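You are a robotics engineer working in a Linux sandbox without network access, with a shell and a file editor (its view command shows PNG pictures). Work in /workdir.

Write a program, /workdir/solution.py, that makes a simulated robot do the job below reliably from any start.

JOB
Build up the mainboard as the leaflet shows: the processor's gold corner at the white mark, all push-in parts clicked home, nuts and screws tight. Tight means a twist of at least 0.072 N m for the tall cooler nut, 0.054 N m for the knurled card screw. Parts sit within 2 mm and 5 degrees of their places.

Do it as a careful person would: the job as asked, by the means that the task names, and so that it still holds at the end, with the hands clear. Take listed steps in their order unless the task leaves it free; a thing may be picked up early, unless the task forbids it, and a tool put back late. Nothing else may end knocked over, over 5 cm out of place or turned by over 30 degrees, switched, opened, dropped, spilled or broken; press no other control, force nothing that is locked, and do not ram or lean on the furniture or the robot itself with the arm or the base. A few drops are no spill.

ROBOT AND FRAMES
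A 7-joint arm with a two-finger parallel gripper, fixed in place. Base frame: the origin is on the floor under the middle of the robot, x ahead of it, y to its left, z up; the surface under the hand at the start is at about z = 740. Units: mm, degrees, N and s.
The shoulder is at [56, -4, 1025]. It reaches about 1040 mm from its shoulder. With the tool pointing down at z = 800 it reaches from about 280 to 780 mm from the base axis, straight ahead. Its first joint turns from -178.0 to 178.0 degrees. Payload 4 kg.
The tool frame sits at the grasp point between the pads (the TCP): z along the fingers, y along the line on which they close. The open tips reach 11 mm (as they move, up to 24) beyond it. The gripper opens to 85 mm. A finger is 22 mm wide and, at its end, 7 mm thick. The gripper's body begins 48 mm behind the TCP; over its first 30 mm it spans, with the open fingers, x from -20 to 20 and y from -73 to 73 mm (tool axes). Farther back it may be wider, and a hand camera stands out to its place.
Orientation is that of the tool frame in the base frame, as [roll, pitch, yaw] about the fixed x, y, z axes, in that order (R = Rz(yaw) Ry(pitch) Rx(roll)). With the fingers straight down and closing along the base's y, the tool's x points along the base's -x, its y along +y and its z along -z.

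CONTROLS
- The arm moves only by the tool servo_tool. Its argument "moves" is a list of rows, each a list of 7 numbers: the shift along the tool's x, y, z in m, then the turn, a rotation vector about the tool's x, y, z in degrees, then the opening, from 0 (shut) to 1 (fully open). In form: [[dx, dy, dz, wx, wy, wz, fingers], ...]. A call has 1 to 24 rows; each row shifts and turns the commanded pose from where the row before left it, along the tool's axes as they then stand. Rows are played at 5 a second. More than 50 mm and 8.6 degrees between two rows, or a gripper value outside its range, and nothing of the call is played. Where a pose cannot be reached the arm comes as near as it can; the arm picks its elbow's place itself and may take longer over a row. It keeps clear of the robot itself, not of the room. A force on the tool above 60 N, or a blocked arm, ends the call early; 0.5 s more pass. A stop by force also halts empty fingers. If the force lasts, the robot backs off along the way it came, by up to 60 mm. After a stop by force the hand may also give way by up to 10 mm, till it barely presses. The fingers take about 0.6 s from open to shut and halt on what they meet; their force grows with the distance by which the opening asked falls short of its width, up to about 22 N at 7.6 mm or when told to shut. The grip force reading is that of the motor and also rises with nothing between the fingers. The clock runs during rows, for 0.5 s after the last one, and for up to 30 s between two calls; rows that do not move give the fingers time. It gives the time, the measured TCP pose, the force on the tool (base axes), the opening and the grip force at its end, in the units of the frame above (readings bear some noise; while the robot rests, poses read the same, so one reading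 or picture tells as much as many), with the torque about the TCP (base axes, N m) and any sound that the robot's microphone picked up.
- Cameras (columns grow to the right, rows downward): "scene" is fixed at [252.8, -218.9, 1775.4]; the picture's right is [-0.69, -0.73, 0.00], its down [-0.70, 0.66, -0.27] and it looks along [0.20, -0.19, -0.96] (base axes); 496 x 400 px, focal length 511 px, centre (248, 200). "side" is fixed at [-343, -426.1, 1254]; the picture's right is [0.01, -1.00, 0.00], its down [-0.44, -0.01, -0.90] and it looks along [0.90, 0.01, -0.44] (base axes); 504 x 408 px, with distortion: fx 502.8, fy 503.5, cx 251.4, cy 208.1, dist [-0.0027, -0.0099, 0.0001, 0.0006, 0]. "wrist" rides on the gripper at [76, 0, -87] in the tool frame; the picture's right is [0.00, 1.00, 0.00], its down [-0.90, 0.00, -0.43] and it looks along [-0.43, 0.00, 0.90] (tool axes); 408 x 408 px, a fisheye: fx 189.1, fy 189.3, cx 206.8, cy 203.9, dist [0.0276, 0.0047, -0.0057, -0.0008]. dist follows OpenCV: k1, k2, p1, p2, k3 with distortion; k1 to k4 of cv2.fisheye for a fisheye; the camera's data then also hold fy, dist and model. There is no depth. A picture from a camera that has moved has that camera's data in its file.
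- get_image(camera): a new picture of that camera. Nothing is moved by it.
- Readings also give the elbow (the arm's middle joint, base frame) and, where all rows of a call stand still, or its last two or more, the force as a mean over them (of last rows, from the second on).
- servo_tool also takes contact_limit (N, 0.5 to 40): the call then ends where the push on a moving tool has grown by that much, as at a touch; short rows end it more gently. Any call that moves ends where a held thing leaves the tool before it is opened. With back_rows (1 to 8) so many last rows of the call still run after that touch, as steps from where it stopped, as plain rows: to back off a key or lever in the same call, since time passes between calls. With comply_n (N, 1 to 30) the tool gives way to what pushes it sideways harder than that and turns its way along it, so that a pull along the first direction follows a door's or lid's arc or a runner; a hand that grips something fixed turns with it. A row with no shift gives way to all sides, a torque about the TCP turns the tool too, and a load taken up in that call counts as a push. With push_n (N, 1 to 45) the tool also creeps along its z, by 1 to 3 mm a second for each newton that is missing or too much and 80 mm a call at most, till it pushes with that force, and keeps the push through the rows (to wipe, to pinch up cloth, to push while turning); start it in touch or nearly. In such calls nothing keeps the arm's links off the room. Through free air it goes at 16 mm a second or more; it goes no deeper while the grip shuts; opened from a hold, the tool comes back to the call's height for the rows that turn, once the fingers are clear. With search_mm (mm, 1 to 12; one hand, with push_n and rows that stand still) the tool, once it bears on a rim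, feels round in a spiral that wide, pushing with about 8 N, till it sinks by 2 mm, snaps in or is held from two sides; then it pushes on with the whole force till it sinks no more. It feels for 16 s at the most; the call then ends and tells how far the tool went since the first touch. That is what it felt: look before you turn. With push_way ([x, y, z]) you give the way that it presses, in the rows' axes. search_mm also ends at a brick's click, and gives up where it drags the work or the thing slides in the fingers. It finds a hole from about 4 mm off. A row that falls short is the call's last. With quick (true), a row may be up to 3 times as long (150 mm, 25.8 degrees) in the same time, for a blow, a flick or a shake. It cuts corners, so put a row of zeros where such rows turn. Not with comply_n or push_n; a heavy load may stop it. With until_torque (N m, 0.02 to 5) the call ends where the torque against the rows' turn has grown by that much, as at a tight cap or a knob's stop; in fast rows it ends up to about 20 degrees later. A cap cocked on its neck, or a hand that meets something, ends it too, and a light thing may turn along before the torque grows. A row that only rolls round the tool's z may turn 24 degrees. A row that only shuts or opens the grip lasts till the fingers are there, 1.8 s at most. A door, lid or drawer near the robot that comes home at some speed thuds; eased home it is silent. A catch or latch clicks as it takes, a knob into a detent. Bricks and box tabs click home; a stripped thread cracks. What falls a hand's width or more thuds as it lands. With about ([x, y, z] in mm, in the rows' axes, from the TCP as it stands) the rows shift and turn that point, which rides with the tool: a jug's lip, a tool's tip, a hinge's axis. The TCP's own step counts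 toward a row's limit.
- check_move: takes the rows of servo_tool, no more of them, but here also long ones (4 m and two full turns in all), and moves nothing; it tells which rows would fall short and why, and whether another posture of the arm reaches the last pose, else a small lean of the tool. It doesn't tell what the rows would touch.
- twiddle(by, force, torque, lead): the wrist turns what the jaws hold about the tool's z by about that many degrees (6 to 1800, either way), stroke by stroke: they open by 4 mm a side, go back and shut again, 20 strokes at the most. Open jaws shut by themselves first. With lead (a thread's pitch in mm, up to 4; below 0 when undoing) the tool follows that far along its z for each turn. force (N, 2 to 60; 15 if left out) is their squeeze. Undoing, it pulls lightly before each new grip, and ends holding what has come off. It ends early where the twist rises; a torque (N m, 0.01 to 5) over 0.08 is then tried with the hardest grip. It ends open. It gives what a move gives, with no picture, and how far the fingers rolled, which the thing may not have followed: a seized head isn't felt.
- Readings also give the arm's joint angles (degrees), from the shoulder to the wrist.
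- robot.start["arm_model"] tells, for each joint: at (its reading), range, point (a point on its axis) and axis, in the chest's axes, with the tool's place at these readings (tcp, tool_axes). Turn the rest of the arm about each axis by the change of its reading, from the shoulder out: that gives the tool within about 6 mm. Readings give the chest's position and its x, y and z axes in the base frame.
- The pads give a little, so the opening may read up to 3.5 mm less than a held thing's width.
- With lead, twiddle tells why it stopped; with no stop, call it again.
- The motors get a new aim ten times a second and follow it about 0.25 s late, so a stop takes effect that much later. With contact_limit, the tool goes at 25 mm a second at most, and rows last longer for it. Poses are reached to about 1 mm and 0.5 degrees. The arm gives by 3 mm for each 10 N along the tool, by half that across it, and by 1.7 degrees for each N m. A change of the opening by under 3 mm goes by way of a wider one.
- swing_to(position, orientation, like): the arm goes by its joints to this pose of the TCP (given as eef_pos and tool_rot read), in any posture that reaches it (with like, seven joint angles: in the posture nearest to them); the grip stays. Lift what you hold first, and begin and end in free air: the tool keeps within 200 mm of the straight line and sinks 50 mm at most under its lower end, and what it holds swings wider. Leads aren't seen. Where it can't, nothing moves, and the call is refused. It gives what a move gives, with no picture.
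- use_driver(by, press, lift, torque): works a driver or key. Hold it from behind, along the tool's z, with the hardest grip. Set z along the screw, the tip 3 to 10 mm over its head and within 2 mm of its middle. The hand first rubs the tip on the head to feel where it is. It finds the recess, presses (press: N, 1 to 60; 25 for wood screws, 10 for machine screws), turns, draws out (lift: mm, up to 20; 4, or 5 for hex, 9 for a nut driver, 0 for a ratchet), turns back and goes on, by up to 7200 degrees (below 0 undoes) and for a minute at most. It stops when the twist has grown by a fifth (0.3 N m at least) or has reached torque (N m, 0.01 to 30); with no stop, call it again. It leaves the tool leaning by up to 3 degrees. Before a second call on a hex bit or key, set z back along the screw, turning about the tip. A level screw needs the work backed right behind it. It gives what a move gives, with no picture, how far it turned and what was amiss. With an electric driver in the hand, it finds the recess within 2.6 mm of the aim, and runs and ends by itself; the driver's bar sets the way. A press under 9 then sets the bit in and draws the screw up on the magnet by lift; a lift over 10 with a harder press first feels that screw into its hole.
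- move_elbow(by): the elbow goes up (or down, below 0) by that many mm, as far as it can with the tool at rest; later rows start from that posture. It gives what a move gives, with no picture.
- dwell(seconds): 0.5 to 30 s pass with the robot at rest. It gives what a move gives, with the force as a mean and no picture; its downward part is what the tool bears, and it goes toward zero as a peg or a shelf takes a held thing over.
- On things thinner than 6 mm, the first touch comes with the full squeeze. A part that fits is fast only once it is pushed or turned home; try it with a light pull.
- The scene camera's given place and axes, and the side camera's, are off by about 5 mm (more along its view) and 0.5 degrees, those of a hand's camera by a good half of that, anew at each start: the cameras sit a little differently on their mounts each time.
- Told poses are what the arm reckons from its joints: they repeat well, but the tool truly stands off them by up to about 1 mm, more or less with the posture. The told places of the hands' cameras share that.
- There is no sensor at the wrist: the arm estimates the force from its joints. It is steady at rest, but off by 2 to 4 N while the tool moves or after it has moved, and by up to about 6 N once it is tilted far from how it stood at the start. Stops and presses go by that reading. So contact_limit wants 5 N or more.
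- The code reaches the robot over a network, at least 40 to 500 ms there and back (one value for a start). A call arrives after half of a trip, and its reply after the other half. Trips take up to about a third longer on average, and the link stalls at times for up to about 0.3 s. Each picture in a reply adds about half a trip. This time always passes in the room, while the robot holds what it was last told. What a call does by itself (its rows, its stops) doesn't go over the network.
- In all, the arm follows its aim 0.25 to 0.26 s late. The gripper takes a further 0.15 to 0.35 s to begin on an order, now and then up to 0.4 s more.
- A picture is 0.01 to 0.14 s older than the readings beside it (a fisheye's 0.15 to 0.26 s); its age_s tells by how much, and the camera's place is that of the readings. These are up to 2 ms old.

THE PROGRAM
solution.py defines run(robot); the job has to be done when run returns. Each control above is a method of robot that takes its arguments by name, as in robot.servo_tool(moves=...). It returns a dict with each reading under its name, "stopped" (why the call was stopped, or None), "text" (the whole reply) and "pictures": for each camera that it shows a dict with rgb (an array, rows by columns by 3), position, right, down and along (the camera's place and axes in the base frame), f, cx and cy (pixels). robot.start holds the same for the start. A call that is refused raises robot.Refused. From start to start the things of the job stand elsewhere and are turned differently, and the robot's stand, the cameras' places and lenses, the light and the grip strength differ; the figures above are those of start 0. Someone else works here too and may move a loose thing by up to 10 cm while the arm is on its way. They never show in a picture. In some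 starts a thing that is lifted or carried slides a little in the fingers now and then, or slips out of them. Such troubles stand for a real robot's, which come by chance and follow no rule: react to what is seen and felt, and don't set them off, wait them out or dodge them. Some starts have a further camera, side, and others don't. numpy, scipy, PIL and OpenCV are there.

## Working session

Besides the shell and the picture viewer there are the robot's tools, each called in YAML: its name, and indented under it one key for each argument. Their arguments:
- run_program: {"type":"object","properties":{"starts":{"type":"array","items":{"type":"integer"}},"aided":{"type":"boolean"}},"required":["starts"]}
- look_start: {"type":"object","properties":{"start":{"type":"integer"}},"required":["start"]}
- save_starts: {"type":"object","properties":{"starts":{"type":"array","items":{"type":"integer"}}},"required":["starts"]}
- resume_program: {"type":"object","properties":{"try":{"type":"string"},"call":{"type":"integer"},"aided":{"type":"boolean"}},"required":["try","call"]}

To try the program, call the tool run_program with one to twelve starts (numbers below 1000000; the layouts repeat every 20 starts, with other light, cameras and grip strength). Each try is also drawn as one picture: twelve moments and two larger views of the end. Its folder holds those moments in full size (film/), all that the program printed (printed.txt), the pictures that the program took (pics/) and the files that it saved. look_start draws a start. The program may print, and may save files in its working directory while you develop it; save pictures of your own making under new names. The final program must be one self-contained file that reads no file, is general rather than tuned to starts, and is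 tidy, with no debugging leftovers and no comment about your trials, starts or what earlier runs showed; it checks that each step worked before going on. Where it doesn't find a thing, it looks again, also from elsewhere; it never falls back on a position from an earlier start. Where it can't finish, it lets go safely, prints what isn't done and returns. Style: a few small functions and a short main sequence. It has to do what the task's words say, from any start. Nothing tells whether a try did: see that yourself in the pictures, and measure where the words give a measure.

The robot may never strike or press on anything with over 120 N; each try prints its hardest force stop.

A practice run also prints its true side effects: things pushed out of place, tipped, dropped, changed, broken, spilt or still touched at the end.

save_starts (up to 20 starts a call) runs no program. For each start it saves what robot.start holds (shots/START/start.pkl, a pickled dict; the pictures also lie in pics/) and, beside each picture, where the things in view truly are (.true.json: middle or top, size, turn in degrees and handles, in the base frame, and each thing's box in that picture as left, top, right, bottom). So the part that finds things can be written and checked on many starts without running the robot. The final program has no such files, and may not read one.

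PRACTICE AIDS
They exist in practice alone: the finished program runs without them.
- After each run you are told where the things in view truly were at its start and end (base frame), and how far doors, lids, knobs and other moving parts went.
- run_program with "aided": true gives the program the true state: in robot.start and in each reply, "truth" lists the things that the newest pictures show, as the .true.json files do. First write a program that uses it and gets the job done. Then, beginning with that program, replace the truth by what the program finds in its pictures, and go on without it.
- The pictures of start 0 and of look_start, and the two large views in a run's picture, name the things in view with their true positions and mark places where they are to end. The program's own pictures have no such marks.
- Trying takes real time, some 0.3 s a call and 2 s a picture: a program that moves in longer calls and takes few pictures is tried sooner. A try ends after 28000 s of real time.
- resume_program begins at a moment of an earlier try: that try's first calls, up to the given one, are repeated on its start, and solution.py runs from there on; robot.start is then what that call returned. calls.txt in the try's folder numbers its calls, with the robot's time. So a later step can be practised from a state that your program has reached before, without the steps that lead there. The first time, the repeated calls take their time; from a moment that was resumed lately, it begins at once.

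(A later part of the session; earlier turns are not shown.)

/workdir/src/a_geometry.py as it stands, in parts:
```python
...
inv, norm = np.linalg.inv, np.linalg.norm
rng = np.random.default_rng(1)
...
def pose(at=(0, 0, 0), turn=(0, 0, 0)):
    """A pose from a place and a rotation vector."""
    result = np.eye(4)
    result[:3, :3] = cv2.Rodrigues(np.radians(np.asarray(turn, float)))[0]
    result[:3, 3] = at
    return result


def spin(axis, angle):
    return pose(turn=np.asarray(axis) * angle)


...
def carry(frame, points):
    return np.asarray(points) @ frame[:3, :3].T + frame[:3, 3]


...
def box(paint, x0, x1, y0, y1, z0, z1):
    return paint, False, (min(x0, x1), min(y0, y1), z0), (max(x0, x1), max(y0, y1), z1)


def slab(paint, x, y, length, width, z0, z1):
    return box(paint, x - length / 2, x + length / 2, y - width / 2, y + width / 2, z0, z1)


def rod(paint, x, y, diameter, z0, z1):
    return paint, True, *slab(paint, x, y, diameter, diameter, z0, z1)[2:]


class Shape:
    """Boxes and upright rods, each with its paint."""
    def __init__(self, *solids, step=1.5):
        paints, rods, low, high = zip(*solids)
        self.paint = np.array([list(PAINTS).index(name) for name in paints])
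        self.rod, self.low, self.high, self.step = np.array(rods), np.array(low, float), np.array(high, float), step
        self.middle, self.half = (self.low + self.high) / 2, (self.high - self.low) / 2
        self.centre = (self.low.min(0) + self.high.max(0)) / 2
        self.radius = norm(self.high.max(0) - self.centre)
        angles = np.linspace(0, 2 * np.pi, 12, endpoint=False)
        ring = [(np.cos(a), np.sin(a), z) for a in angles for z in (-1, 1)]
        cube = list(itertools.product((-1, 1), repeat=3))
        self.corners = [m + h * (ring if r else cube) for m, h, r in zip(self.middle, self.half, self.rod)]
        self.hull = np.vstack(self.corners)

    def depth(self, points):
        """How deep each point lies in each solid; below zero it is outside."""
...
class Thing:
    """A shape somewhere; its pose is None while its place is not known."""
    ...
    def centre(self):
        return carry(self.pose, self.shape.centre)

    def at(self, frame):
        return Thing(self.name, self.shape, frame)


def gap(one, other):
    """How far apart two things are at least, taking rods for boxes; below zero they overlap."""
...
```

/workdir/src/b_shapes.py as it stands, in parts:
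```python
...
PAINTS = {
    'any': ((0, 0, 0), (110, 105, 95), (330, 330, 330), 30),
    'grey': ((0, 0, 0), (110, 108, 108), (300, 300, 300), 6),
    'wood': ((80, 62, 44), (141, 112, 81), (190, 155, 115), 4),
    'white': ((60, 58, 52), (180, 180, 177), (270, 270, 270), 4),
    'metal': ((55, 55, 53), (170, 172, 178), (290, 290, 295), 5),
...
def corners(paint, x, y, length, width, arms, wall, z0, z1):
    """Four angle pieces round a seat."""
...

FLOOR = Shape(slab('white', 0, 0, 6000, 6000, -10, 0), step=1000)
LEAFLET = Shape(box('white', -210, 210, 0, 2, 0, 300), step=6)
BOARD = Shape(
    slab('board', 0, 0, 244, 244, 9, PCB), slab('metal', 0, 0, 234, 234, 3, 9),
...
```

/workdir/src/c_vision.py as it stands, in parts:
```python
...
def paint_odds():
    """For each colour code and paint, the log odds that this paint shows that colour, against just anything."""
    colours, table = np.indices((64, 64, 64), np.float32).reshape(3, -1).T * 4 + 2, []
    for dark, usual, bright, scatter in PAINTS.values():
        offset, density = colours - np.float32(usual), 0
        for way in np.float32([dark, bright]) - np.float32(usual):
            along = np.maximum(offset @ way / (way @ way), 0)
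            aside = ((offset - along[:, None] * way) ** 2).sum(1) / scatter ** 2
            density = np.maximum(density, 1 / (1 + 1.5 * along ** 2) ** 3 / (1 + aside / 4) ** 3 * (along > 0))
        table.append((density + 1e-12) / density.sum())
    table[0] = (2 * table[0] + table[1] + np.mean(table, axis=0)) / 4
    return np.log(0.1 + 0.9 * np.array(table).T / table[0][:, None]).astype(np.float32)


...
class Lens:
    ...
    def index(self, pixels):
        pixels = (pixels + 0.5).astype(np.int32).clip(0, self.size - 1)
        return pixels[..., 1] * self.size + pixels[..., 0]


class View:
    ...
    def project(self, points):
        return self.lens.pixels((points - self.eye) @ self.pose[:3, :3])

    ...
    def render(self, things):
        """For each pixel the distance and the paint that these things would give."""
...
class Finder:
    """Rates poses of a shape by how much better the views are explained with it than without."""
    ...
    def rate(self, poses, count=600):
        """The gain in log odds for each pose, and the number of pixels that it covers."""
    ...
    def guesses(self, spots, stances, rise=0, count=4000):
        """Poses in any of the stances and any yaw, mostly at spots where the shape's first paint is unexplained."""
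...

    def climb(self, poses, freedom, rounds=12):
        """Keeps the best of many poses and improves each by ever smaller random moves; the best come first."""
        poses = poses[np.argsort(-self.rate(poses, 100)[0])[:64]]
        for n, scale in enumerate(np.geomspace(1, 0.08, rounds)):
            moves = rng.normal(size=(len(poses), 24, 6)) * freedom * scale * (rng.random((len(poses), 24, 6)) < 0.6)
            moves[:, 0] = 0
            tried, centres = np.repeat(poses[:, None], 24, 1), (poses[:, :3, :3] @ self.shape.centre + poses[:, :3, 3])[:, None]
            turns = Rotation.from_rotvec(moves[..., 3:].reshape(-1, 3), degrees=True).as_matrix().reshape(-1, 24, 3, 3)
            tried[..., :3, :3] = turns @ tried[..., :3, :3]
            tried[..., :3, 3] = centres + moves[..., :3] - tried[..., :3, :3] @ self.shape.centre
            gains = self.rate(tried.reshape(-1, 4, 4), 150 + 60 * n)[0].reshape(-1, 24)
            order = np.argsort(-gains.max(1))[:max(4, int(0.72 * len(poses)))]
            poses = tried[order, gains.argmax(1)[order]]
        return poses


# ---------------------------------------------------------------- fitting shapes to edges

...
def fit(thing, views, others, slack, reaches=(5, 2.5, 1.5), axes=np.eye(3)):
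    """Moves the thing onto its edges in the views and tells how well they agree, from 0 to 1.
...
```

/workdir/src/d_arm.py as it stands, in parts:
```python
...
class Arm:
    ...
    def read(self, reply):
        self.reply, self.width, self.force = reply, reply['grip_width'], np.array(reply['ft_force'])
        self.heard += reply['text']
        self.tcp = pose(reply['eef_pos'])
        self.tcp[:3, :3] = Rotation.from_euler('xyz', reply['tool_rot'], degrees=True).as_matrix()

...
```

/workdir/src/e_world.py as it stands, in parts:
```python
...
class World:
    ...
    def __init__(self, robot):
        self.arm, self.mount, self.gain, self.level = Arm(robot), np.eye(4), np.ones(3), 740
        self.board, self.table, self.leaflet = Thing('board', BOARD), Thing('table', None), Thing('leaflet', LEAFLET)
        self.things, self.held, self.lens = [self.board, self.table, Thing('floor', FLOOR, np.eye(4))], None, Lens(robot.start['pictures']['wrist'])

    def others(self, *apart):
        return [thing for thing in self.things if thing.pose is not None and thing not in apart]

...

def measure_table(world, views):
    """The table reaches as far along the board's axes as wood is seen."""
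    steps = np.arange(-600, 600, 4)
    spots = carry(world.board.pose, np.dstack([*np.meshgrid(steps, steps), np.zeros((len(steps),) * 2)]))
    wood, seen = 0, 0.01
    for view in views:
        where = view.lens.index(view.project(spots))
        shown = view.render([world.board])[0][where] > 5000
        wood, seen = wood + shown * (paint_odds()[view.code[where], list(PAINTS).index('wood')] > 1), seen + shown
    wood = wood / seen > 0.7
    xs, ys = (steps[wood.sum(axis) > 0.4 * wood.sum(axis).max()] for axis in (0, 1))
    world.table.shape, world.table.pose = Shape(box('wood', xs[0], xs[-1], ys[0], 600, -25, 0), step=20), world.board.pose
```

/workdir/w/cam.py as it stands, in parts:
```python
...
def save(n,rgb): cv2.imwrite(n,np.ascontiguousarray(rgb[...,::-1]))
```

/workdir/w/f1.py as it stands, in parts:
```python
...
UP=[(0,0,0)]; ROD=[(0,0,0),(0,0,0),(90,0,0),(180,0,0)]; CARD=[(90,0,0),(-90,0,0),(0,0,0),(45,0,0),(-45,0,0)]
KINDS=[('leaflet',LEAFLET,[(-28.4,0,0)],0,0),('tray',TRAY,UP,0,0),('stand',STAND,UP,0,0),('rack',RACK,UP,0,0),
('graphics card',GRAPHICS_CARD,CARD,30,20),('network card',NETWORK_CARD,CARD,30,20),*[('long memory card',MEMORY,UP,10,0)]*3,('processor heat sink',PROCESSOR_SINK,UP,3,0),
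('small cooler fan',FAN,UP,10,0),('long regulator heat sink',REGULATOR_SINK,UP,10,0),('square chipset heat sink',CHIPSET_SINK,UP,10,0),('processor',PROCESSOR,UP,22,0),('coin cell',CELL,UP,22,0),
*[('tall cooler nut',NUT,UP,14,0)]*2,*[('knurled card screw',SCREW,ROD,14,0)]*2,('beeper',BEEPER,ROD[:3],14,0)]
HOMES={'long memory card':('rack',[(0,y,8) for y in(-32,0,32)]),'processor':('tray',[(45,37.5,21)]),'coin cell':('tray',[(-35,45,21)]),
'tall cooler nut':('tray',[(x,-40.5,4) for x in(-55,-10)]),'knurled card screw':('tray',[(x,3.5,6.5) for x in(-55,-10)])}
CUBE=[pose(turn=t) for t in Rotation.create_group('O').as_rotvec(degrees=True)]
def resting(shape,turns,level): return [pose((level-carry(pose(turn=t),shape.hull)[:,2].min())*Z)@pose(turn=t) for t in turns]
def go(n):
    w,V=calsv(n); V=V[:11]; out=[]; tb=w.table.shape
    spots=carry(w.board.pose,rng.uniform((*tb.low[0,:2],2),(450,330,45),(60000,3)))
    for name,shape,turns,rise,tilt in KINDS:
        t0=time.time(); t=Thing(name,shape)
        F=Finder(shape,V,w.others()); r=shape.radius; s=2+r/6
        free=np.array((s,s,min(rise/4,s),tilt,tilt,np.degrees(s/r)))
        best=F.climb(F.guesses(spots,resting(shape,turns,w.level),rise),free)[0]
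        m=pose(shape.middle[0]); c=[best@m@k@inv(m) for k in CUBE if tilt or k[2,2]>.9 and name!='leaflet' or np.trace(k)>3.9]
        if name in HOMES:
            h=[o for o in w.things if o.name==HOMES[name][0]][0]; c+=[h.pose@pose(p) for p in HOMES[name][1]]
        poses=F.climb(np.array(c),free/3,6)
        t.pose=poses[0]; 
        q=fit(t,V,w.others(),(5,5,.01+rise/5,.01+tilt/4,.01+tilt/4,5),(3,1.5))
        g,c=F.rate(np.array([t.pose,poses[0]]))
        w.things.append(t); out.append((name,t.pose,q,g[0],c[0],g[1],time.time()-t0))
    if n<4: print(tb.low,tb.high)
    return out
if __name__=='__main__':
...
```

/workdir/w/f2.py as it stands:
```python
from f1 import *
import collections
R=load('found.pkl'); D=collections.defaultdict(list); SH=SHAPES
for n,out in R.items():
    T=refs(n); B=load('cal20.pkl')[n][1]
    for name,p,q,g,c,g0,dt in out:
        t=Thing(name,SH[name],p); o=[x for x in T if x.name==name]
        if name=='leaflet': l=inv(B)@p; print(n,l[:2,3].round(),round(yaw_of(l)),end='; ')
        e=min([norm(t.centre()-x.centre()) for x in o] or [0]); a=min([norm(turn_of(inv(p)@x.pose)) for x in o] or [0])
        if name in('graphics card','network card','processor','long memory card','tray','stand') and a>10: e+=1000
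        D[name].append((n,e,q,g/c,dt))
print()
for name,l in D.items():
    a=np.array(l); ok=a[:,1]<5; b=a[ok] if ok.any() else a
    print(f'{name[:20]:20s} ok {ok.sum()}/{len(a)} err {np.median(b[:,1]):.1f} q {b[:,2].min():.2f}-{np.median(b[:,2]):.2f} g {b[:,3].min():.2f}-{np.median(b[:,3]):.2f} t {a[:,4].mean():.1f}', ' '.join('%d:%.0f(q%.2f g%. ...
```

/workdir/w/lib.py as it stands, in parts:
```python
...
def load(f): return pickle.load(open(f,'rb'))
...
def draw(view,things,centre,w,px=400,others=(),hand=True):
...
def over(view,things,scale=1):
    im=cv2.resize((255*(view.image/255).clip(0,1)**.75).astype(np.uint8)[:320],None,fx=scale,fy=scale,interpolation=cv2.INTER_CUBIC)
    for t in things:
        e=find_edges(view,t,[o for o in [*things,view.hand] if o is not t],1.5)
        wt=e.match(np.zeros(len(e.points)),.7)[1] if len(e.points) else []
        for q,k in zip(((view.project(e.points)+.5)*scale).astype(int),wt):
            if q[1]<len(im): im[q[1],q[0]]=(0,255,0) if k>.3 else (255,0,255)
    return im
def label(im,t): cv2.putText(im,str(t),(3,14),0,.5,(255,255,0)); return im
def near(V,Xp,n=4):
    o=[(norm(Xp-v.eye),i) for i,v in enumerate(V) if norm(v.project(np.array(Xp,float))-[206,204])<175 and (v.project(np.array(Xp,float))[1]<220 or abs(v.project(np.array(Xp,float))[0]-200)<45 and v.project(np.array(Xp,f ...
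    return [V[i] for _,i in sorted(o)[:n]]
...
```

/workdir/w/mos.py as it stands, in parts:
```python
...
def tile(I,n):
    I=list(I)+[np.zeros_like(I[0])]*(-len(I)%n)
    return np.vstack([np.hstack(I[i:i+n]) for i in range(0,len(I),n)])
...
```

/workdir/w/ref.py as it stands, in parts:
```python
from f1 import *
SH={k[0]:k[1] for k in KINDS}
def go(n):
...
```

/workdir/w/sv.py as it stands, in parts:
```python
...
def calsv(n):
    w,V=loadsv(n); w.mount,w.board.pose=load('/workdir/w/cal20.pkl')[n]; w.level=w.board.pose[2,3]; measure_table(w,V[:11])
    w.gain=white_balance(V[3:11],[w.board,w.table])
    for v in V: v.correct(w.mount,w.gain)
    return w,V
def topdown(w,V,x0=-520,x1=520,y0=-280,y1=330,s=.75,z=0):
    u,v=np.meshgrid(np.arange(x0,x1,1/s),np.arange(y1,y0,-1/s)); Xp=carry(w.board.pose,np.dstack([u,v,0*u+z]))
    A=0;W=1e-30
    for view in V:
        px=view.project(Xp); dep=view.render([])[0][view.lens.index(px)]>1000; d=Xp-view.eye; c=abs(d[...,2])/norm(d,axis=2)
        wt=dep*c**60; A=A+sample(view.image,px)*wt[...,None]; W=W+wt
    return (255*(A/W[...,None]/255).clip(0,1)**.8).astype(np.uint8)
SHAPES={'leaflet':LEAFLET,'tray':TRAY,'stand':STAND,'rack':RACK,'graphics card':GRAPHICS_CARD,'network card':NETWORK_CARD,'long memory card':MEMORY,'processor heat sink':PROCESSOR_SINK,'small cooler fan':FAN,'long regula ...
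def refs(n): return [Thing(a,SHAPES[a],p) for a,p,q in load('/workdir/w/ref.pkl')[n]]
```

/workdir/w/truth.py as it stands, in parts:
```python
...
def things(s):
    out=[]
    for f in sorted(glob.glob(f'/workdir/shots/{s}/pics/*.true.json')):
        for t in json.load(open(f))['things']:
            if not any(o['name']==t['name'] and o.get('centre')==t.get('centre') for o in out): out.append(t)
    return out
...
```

```bash
cd /workdir; python3 - <<'E'
p='src/b_shapes.py'; s=open(p).read()
s=s.replace("    'grey': ((0, 0, 0), (110, 108, 108), (300, 300, 300), 6),\n","    'print': ((0, 0, 0), (110, 108, 108), (300, 300, 300), 6),\n")
s=s.replace("FLOOR = Shape(slab('white'","FLOOR = Shape(slab('print'").replace("LEAFLET = Shape(box('white', -210, 210, 0, 2, 0, 300), step=6)","LEAFLET = Shape(box('print', -210, 210, 0, 2, 0, 60), box('print', -210, 210, 0, 2, 60, 300), step=6)")
open(p,'w').write(s)
p='src/c_vision.py'; s=open(p).read()
s=s.replace("    return np.log(0.1 + 0.9","    table[1] = np.max(table[3:], axis=0)\n    return np.log(0.1 + 0.9")
a=s.index("    def climb("); b=s.index("# ---------------------------------------------------------------- fitting")
s=s[:a]+'''    def distinct(self, poses, gains, count, apart):
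        """The best poses, leaving out those whose marks lie close to a better one's."""
        marks = (poses[:, :3, :3] @ apart.T + poses[:, :3, 3:]).reshape(len(poses), -1)
        left, kept = np.argsort(-gains), []
        while len(left) and len(kept) < count:
            kept.append(left[0])
            left = left[abs(marks[left] - marks[left[0]]).max(1) > 3 + self.shape.radius / 6]
        return poses[kept]

    def climb(self, poses, freedom, rounds=10, keep=4):
        """Keeps the best of many poses and improves each by ever smaller random moves; the best come first."""
        shape = self.shape
        poses = self.distinct(poses, self.rate(poses, 100)[0], 48, shape.marks)
        for n, scale in enumerate(np.geomspace(1, 0.1, rounds)):
            moves = rng.normal(size=(len(poses), 24, 6)) * freedom * scale * (rng.random((len(poses), 24, 6)) < 0.6)
            moves[:, 0] = 0
            tried, centres = np.repeat(poses[:, None], 24, 1), (poses[:, :3, :3] @ shape.centre + poses[:, :3, 3])[:, None]
            turns = Rotation.from_rotvec(moves[..., 3:].reshape(-1, 3), degrees=True).as_matrix().reshape(-1, 24, 3, 3)
            tried[..., :3, :3] = turns @ tried[..., :3, :3]
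            tried[..., :3, 3] = centres + moves[..., :3] - tried[..., :3, :3] @ shape.centre
            gains = self.rate(tried.reshape(-1, 4, 4), 150 + 60 * n)[0].reshape(-1, 24)
            best = tried[np.arange(len(poses)), gains.argmax(1)]
            poses = self.distinct(best, gains.max(1), max(keep, int(0.7 * len(poses))), shape.marks)
        return poses[:keep]


'''+s[b:]
open(p,'w').write(s)
p='src/a_geometry.py'; s=open(p).read()
s=s.replace("        self.hull = np.vstack(self.corners)\n","        self.hull = np.vstack(self.corners)\n        self.marks = self.centre + self.radius / 2 * np.vstack([Z, -Z] if self.rod.all() else [X, Y, Z, -Z])\n")
open(p,'w').write(s)
E
cd w; python3 - <<'E'
s=open('f1.py').read()
a=s.index("        best=F.climb("); b=s.index("        w.things.append")
s=s[:a]+'''        c=list(F.climb(F.guesses(spots,resting(shape,turns,w.level),rise),free))
        m=pose(shape.middle[0]); 
        if name!='leaflet' and not shape.rod.all(): c=[b@m@k@inv(m) for b in c[:2] for k in CUBE if tilt or k[2,2]>.9]+c[2:]
        if name in HOMES:
            h=[o for o in w.things if o.name==HOMES[name][0]][0]; c+=[h.pose@pose(p) for p in HOMES[name][1]]
        c=F.climb(np.array(c),free/3,5,6); L=[]; t1=time.time()
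        for p in c:
            k=t.at(p); vs=sorted(V,key=lambda v:norm(v.eye-k.centre()))[:4]
            q=fit(k,vs,w.others(),(5,5,.01+rise/5,.01+tilt/4,.01+tilt/4,5),(3,1.5))
            g,cv=F.rate(k.pose[None]); L.append((k.pose,q,g[0],cv[0],min(gap(k,o) for o in w.others())))
        t.pose,q,g,c,_=max(L,key=lambda l:l[1]*l[2]); g=[g,L]; c=[c]
'''+s[b:]
open('f1.py','w').write(s)
E
export OMP_NUM_THREADS=1 OPENBLAS_NUM_THREADS=1; time python3 f1.py; python3 f2.py
```

```text
[[-404. -212.  -25.]] [[596. 600.   0.]]
0 [ 37. -74.] 90; 1 [-211.  -51.] -39; 2 [-60. -27.] -49; 3 [-48. 173.] -85; 4 [ 41. 190.] 138; 5 [ -59. -145.] 41; 6 [116. -47.] 25; 7 [ 97. 118.] -162; 8 [-218.   14.] -65; 9 [215.  21.] 137; 10 [-55. -63.] -36; 11 [ -14. -105.] -11; 12 [88. 94.] 69; 13 [  23. -139.] 10; 14 [ -6. 200.] -97; 15 [  20. -133.] 8; 16 [-212.  -28.] -47; 17 [-205.   40.] -76; 18 [-17. 183.] 107; 19 [-122.  117.] -138; 
leaflet              ok 20/20 err 0.0 q 0.05-0.09 g 1.76-2.71 t 3.1 
tray                 ok 15/20 err 0.2 q 0.40-0.61 g 2.43-4.06 t 1.1 7:1491(q0.06 g2.27) 8:1000(q0.67 g4.33) 9:1000(q0.48 g3.22) 13:1528(q0.70 g4.03) 18:1507(q0.66 g4.18)
stand                ok 12/20 err 0.4 q 0.35-0.43 g 2.01-3.60 t 1.1 1:1583(q0.33 g3.94) 3:1000(q0.47 g3.96) 7:1493(q0.13 g2.48) 8:1634(q0.25 g3.69) 10:1000(q0.48 g3.94) 13:1521(q0.51 g4.25) 15:1451(q0.45 g3.89) 18:1499(q0.48 g4.21)
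rack                 ok 7/20 err 0.4 q 0.60-0.68 g 2.65-2.87 t 1.0 2:312(q0.52 g2.48) 4:387(q0.55 g3.09) 5:298(q0.66 g2.85) 6:470(q0.33 g2.79) 7:189(q0.72 g2.83) 8:321(q0.65 g2.80) 9:314(q0.53 g2.64) 12:272(q0.62 g2.58) 14:467(q0.25 g3.70) 15:454(q0.53 g2.69)
graphics card        ok 17/20 err 0.8 q 0.26-0.38 g 3.05-4.17 t 1.6 2:6(q0.25 g2.89) 3:1028(q0.30 g4.77) 6:1007(q0.31 g4.36)
network card         ok 18/20 err 0.8 q 0.21-0.41 g 1.14-3.10 t 1.5 5:1398(q0.11 g1.65) 14:1225(q0.11 g1.24)
long memory card     ok 6/60 err 1.1 q 0.10-0.27 g 0.43-1.00 t 0.8 0:11(q0.30 g0.80) 0:1001(q0.25 g0.29) 0:1284(q0.06 g0.52) 1:1602(q0.11 g0.79) 1:1519(q0.11 g0.45) 1:443(q0.00 g0.81) 2:1001(q0.17 g0.55) 2:1004(q0.13 g0.72) 2:1197(q0.04 g1.23) 3:1093(q0.07 g1.34)
processor heat sink  ok 20/20 err 0.5 q 0.29-0.45 g 2.30-3.15 t 1.1 
small cooler fan     ok 20/20 err 0.4 q 0.38-0.55 g 2.98-3.76 t 0.8 
long regulator heat  ok 20/20 err 1.4 q 0.25-0.43 g 2.40-3.84 t 0.9 
square chipset heat  ok 20/20 err 1.9 q 0.25-0.56 g 3.24-4.79 t 0.6 
processor            ok 0/20 err 1369.4 q 0.04-0.10 g 1.05-1.66 t 0.7 0:1437(q0.06 g1.33) 1:1384(q0.11 g1.30) 2:1375(q0.11 g1.92) 3:1278(q0.11 g1.64) 4:1548(q0.07 g1.42) 5:1469(q0.12 g1.96) 6:1462(q0.09 g2.38) 7:5(q0.16 g1.76) 8:1430(q0.04 g1.64) 9:359(q0.16 g1.38)
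coin cell            ok 4/20 err 0.7 q 0.27-0.41 g 0.38-0.61 t 0.6 0:71(q0.26 g0.53) 1:438(q0.14 g2.21) 2:529(q0.11 g3.25) 4:467(q0.18 g2.21) 6:372(q0.17 g4.02) 7:97(q0.16 g3.70) 8:441(q0.11 g2.09) 9:370(q0.11 g2.05) 11:508(q0.13 g1.89) 12:198(q0.17 g2.64)
tall cooler nut      ok 7/40 err 0.3 q 0.37-0.50 g 0.91-1.19 t 0.7 0:455(q0.14 g1.54) 1:487(q0.10 g2.00) 1:458(q0.08 g1.81) 2:406(q0.14 g1.83) 3:393(q0.17 g2.11) 4:474(q0.12 g1.77) 4:538(q0.13 g2.05) 5:387(q0.09 g2.47) 5:387(q0.06 g2.24) 6:308(q0.23 g2.19)
knurled card screw   ok 9/40 err 0.3 q 0.58-0.67 g 0.57-0.94 t 0.8 0:10(q0.53 g2.09) 1:70(q0.41 g2.47) 2:226(q0.15 g3.18) 2:253(q0.12 g3.26) 3:369(q0.17 g2.12) 3:313(q0.18 g0.82) 4:7(q0.38 g2.11) 4:182(q0.21 g2.80) 5:291(q0.22 g3.63) 5:296(q0.15 g3.44)
beeper               ok 2/20 err 0.4 q 0.47-0.54 g 2.03-2.18 t 0.8 1:69(q0.61 g1.59) 2:253(q0.49 g1.80) 3:476(q0.16 g1.15) 4:396(q0.20 g2.46) 5:183(q0.45 g1.95) 7:341(q0.38 g2.27) 8:455(q0.24 g2.77) 9:306(q0.60 g1.63) 10:332(q0.28 g3.08) 11:350(q0.51 g2.23)
real	3m58.156s
user	6m19.790s
sys	0m20.303s
```

```bash
cd /workdir; python3 - <<'E'
p='src/b_shapes.py'; s=open(p).read()
s=s.replace("LEAFLET = Shape(box('print', -210, 210, 0, 2, 0, 60), box('print', -210, 210, 0, 2, 60, 300), step=6)",
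"BLANK_LEAFLET, LEAFLET = (Shape(box(paint, -210, 210, 0, 2, 0, 60), box(paint, -210, 210, 0, 2, 60, 300), step=6)\n                          for paint in ('white', 'print'))")
open(p,'w').write(s)
s=open('w/f1.py').read()
s=s.replace("('leaflet',LEAFLET,","('leaflet',BLANK_LEAFLET,").replace("        w.things.append(t);","        if name=='leaflet': t.shape=LEAFLET\n        w.things.append(t);")
s=s.replace("in KINDS:\n","in KINDS[:int(os.environ.get('K',99))]:\n")
open('w/f1.py','w').write(s)
E
cd w; export OMP_NUM_THREADS=1 OPENBLAS_NUM_THREADS=1; time K=4 python3 f1.py; python3 f2.py
cat > c4.py <<'E'
from sv import *
I=[]
for n in (2,5,8,11,17,19):
    w,V=calsv(n); F=load('found.pkl')[n]; T=[Thing(a,SHAPES[a],p) for a,p,*_ in F[:4]]
    I.append(label(over(V[0],T),n)); I.append(over(V[7],T))
save('t.png',tile(I,4))
E
python3 c4.py
```

```text
[[-404. -212.  -25.]] [[596. 600.   0.]]
[[-396. -216.  -25.]] [[596. 600.   0.]]
[[-396. -216.  -25.]] [[596. 600.   0.]]
[[-396. -216.  -25.]] [[596. 600.   0.]]
0 [ 50. 310.] 145; 1 [-403.  -34.] -8; 2 [-83. 112.] 44; 3 [-290.  108.] -56; 4 [-183.  283.] 96; 5 [-209.    5.] -61; 6 [-103.  167.] 61; 7 [ 43. 250.] -7; 8 [ 50. 189.] 0; 9 [ 27. 314.] 149; 10 [ 58. 232.] -2; 11 [-70. 245.] 6; 12 [-270.  114.] -62; 13 [-309.   39.] -40; 14 [-109.  195.] 2; 15 [-189.  311.] 149; 16 [-213.    2.] -60; 17 [-45. 262.] 173; 18 [145. 217.] 7; 19 [-259.  137.] -70; 
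leaflet              ok 20/20 err 0.0 q 0.04-0.07 g 0.22-2.71 t 3.0 
tray                 ok 17/20 err 0.2 q 0.40-0.61 g 2.39-4.02 t 1.2 8:1000(q0.68 g4.27) 13:1528(q0.69 g4.12) 18:1507(q0.66 g4.14)
stand                ok 11/20 err 0.4 q 0.35-0.45 g 2.07-3.51 t 1.2 1:325(q0.42 g3.08) 2:412(q0.40 g2.11) 3:1000(q0.52 g3.20) 6:1518(q0.25 g1.51) 8:296(q0.38 g2.15) 10:1000(q0.45 g3.57) 13:1521(q0.46 g3.79) 15:1451(q0.45 g3.79) 18:1499(q0.46 g4.00)
rack                 ok 9/20 err 0.3 q 0.60-0.66 g 2.65-2.88 t 1.0 2:312(q0.52 g2.40) 4:387(q0.55 g3.02) 5:298(q0.66 g2.86) 6:508(q0.23 g3.11) 8:321(q0.65 g2.81) 9:314(q0.66 g2.52) 12:272(q0.62 g2.69) 15:454(q0.53 g2.68) 16:330(q0.70 g2.76) 17:415(q0.70 g2.46)
real	1m31.171s
user	2m7.441s
sys	0m17.785s
```

```bash
cd /workdir/w; cat > c4.py <<'E'
from sv import *
I=[]
for n in range(20):
    w,V=calsv(n); F=load('found.pkl')[n]; s=.36; im=topdown(w,V[3:11],-420,440,-240,320,s,8)
    for (a,p,*_),col in zip(F[:4],((255,0,255),(255,0,0),(0,255,0),(0,0,255))):
        sh=SHAPES[a]; L=inv(w.board.pose)@p
        for k in range(min(len(sh.low),5 if a!='leaflet' else 1)):
            q=carry(L,sh.corners[k]); q=np.c_[(q[:,0]+420)*s,(320-q[:,1])*s].astype(np.int32); cv2.polylines(im,[cv2.convexHull(q)],True,col)
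    I.append(label(im,n))
save('t.png',tile(I,5))
E
python3 c4.py
```

```text
(no output)
```

View /workdir/w/t.png

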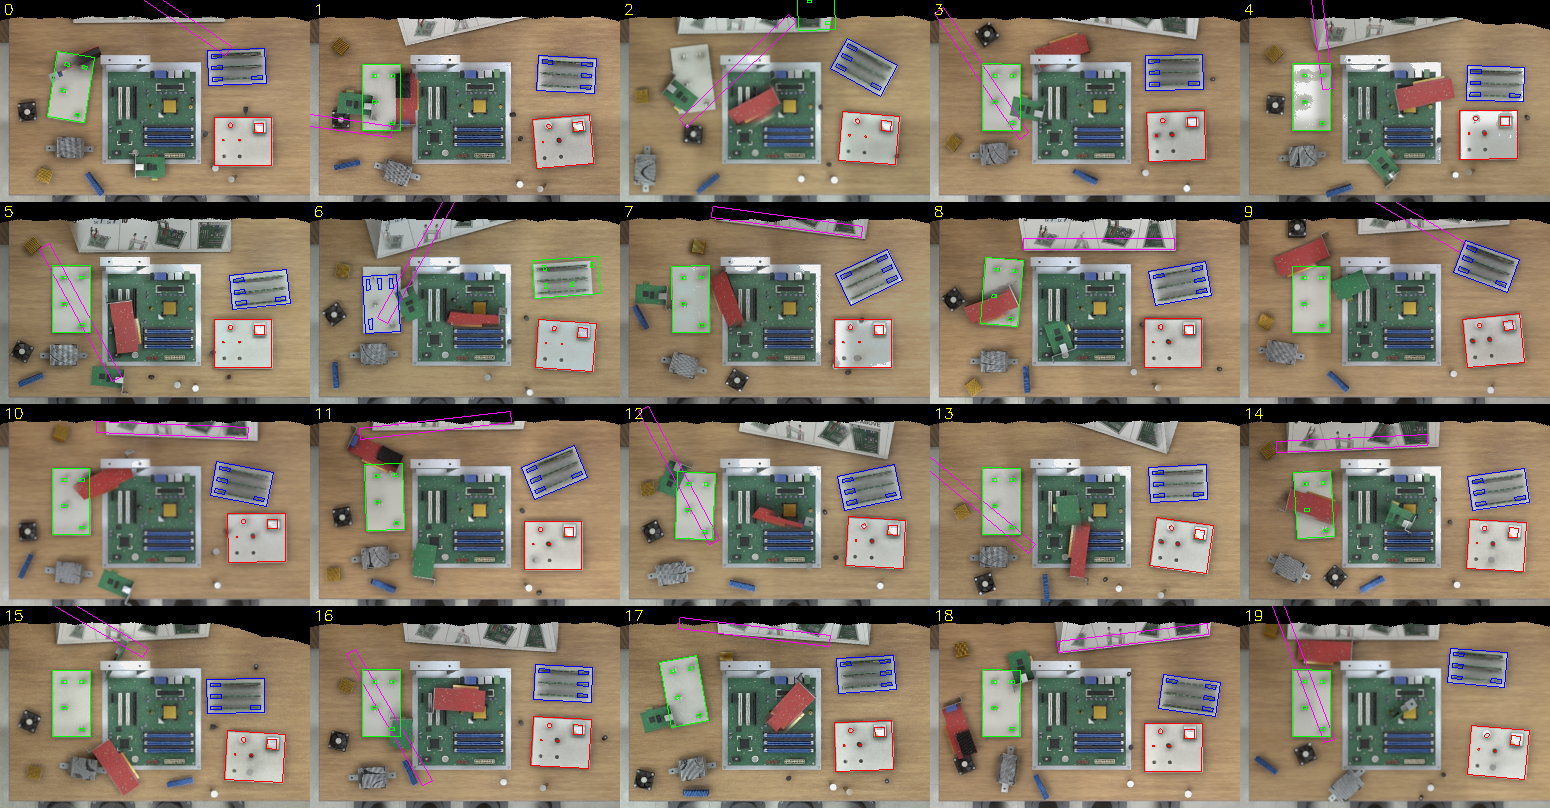

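```bash
cd /workdir; python3 - <<'E'
p='src/b_shapes.py'; s=open(p).read()
a=s.index("BLANK_LEAFLET"); b=s.index("BOARD = Shape(")
s=s[:a]+"LEAFLET = Shape(box('print', -210, 210, 0, 2, 0, 300), step=6)\n"+s[b:]
open(p,'w').write(s)
p='src/e_world.py'; s=open(p).read()
s=s.replace("[self.board, self.table, Thing('floor'","[self.board, self.table, self.leaflet, Thing('floor'")
s=s[:s.index("def measure_table")]
s+='''def measure_table(world, views):
    """The table reaches as far as wood is seen; the leaflet stands where the wood ends behind the board."""
    steps = np.arange(-600, 600, 4)
    grid = np.dstack([*np.meshgrid(steps, steps), np.zeros((len(steps),) * 2)])
    votes = []
    for view in views:
        where = view.lens.index(view.project(carry(world.board.pose, grid)))
        shown = view.render([world.board])[0][where] > 5000
        votes.append(shown * np.sign(paint_odds()[view.code[where], list(PAINTS).index('wood')] - 1))
    wood = np.sign(np.sum(votes, axis=0))
    xs, ys = (steps[count > 0.4 * count.max()] for count in ((wood > 0).sum(0), (wood > 0).sum(1)))
    world.table.shape, world.table.pose = Shape(box('wood', xs[0], xs[-1], ys[0], 600, -25, 0), step=20), world.board.pose
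    lines = []
    for yaw in np.arange(-40, 41, 1.5):
        along, behind = np.moveaxis(carry(spin(Z, -yaw), grid[90:211, 90:211])[..., :2], 2, 0)
        stencil = (abs(along) < 210) * (abs(behind) < 25) * -np.sign(behind)
        match = cv2.filter2D(wood, -1, stencil) * (grid[..., 1] > 160)
        lines.append((match.max(), yaw, match.argmax()))
    _, yaw, place = max(lines)
    world.leaflet.pose = world.board.pose @ pose(grid.reshape(-1, 3)[place], yaw * Z) @ spin(X, -28.4)
    fit(world.leaflet, views, world.others(world.leaflet), (20, 10, 0.1, 0.05, 0.05, 3), (12, 6, 3))


'''
open(p,'w').write(s)
s=open('w/f1.py').read()
s=s.replace("('leaflet',BLANK_LEAFLET,[(-28.4,0,0)],0,0),","").replace("V=V[:11]; out=[];","V=V[:11]; out=[('leaflet',w.leaflet.pose,1,1,1,[],0)];").replace("    if n<4: print(tb.low,tb.high)\n","")
open('w/f1.py','w').write(s)
E
cd w; export OMP_NUM_THREADS=1 OPENBLAS_NUM_THREADS=1; time K=3 python3 f1.py; python3 f2.py | head -1;  python3 c4.py
```

```text
0 [ -6. 263.] 0; 1 [ 47. 246.] 13; 2 [-50. 234.] 1; 3 [108. 237.] -8; 4 [ -0. 232.] 12; 5 [ 10. 186.] 0; 6 [-23. 229.] 16; 7 [ 53. 247.] -8; 8 [ 48. 190.] -1; 9 [127. 249.] 4; 10 [ 81. 229.] -2; 11 [-39. 254.] 1; 12 [118. 206.] -11; 13 [ 35. 251.] -19; 14 [-80. 193.] 2; 15 [-54. 228.] 3; 16 [ 52. 214.] -4; 17 [ 61. 237.] -4; 18 [142. 216.] 7; 19 [-82. 226.] 0; 
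real	1m3.172s
user	1m35.521s
sys	0m17.407s
```

View /workdir/w/t.png

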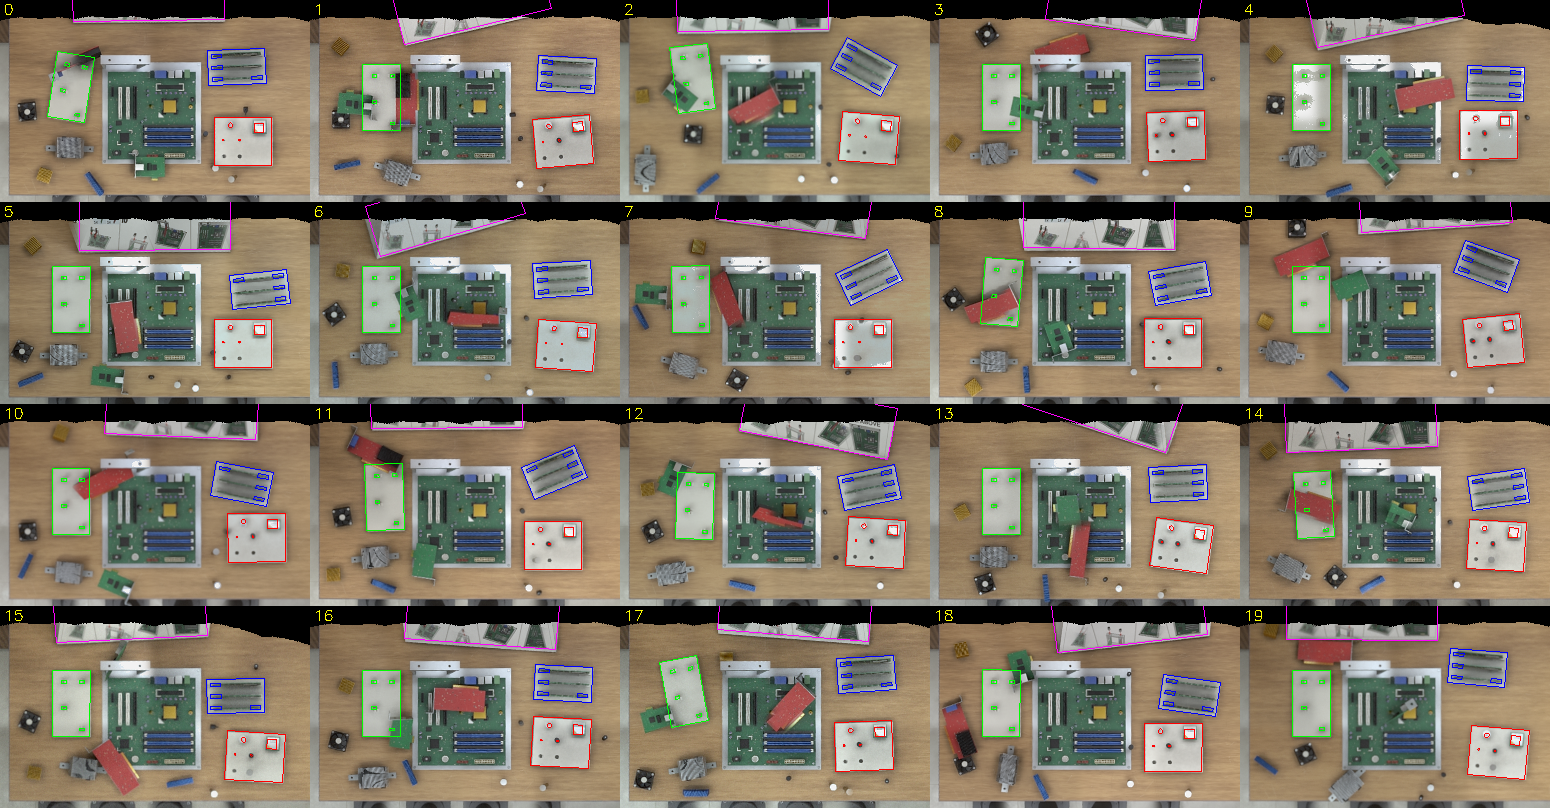

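```bash
cd /workdir/w; export OMP_NUM_THREADS=1 OPENBLAS_NUM_THREADS=1; sed -i 's/SH={k\[0\]:k\[1\] for k in KINDS}/SH=SHAPES/' ref.py; python3 ref.py | head -3; python3 - <<'E'
s=open('f1.py').read()
s=s.replace("        w.things.append(t);","""        if name=='rack' and t.pose[:3,0]@w.board.pose[:3,0]<0: t.pose=t.pose@spin(Z,180)
        w.things.append(t);""")
open('f1.py','w').write(s)
E
time python3 f1.py; python3 f2.py | tail -n +2
```

```text
tray [0.44 0.45 0.55 0.67]
stand [0.43 0.47 0.5  0.57]
rack [0.36 0.42 0.54 0.69]
leaflet              ok 20/20 err 0.0 q 1.00-1.00 g 1.00-1.00 t 0.0 
tray                 ok 20/20 err 0.2 q 0.40-0.62 g 2.44-4.05 t 2.1 
stand                ok 20/20 err 0.4 q 0.34-0.45 g 1.92-3.84 t 0.9 
rack                 ok 20/20 err 0.3 q 0.52-0.66 g 2.41-2.84 t 0.8 
graphics card        ok 20/20 err 0.4 q 0.24-0.39 g 3.20-4.66 t 1.3 
network card         ok 19/20 err 0.3 q 0.21-0.42 g 1.05-3.24 t 1.2 3:1006(q0.17 g2.33)
long memory card     ok 17/60 err 1.2 q 0.18-0.25 g -0.26-0.48 t 0.9 0:7(q0.26 g0.71) 0:1009(q0.24 g0.20) 1:1602(q0.10 g1.13) 1:1601(q0.11 g1.10) 1:11(q0.20 g0.06) 2:1008(q0.17 g0.90) 2:1003(q0.17 g0.29) 3:1396(q0.10 g1.39) 3:1392(q0.08 g0.10) 3:1399(q0.08 g0.42)
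processor heat sink  ok 20/20 err 0.4 q 0.29-0.45 g 2.58-2.95 t 0.8 
small cooler fan     ok 20/20 err 0.4 q 0.38-0.53 g 2.18-3.36 t 0.7 
long regulator heat  ok 20/20 err 1.4 q 0.25-0.44 g 2.52-3.73 t 0.7 
square chipset heat  ok 20/20 err 1.6 q 0.25-0.54 g 3.40-4.80 t 0.5 
processor            ok 1/20 err 0.3 q 0.25-0.25 g 0.15-0.15 t 0.8 0:16(q0.00 g0.59) 1:1590(q0.00 g0.26) 2:1331(q0.00 g0.64) 3:1454(q0.17 g0.72) 4:1282(q0.00 g0.72) 5:1561(q0.06 g0.63) 7:1338(q0.00 gnan) 8:1291(q0.00 gnan) 9:1437(q0.00 gnan) 10:1493(q0.17 g0.50)
coin cell            ok 3/20 err 2.0 q 0.40-0.41 g 0.28-0.38 t 0.7 0:80(q0.23 g0.68) 1:80(q0.30 g0.42) 3:345(q0.38 g1.10) 4:508(q0.12 g1.17) 5:39(q0.57 g0.91) 6:5(q0.23 g1.29) 7:97(q0.21 g0.54) 8:82(q0.30 g0.46) 9:76(q0.27 g1.14) 10:84(q0.23 g0.89)
tall cooler nut      ok 19/40 err 0.4 q 0.42-0.58 g 0.09-0.40 t 0.7 1:522(q0.07 g2.67) 3:184(q0.23 g0.63) 4:277(q0.14 g0.77) 5:479(q0.24 g1.30) 6:472(q0.11 g1.59) 7:368(q0.27 g1.32) 8:397(q0.16 g1.80) 9:283(q0.12 g0.66) 9:473(q0.12 g0.79) 10:173(q0.16 g1.10)
knurled card screw   ok 19/40 err 0.4 q 0.44-0.61 g 0.79-1.20 t 0.9 1:71(q0.37 g2.12) 2:216(q0.24 g1.44) 3:367(q0.17 g2.29) 3:326(q0.18 g1.11) 4:182(q0.24 g1.93) 5:269(q0.24 g1.60) 6:196(q0.41 g2.06) 7:255(q0.23 g2.13) 7:266(q0.22 g1.49) 9:306(q0.45 g1.24)
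beeper               ok 1/20 err 0.4 q 0.58-0.58 g 1.84-1.84 t 0.8 1:132(q0.47 g2.32) 2:356(q0.40 g1.45) 3:358(q0.30 g2.28) 4:388(q0.18 g1.71) 5:239(q0.34 g1.41) 6:116(q0.36 g2.46) 7:97(q0.44 g1.42) 8:403(q0.46 g2.19) 9:200(q0.45 g2.35) 10:85(q0.28 g1.92)
real	3m26.179s
user	5m57.838s
sys	0m16.265s
/workdir/w/f2.py:11: RuntimeWarning: invalid value encountered in scalar divide
  D[name].append((n,e,q,g/c,dt))
```

```bash
cd /workdir/w; cat > f3.py <<'E'
from sv import *
R=load('found.pkl'); I=[]; names=sys.argv[1].split(',')
for n in list(R)[:int(sys.argv[2])]:
    w,V=calsv(n); T=refs(n)
    for name,p,q,g,c,L,dt in R[n]:
        if name not in names: continue
        t=Thing(name,SHAPES[name],p); o=min([x for x in T if x.name==name],key=lambda x:norm(x.centre()-t.centre()))
        if norm(o.centre()-t.centre())<5: continue
        F=Finder(t.shape,V[:11],w.others()+[x for x in T if x is not o])
        for k in (t,o):
            vs=near(V[:11],k.centre(),1) or V; g=F.rate(k.pose[None])
            im=cv2.resize(draw(vs[0],[],k.centre(),60,px=100),None,fx=1,fy=1); I.append(label(im,f'{n}{name.split()[-1][:2]} {g[0][0]:.0f}'))
save('t.png',tile(I[:112],14))
E
python3 f3.py "beeper,knurled card screw,tall cooler nut" 16
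```

```text
(no output)
```

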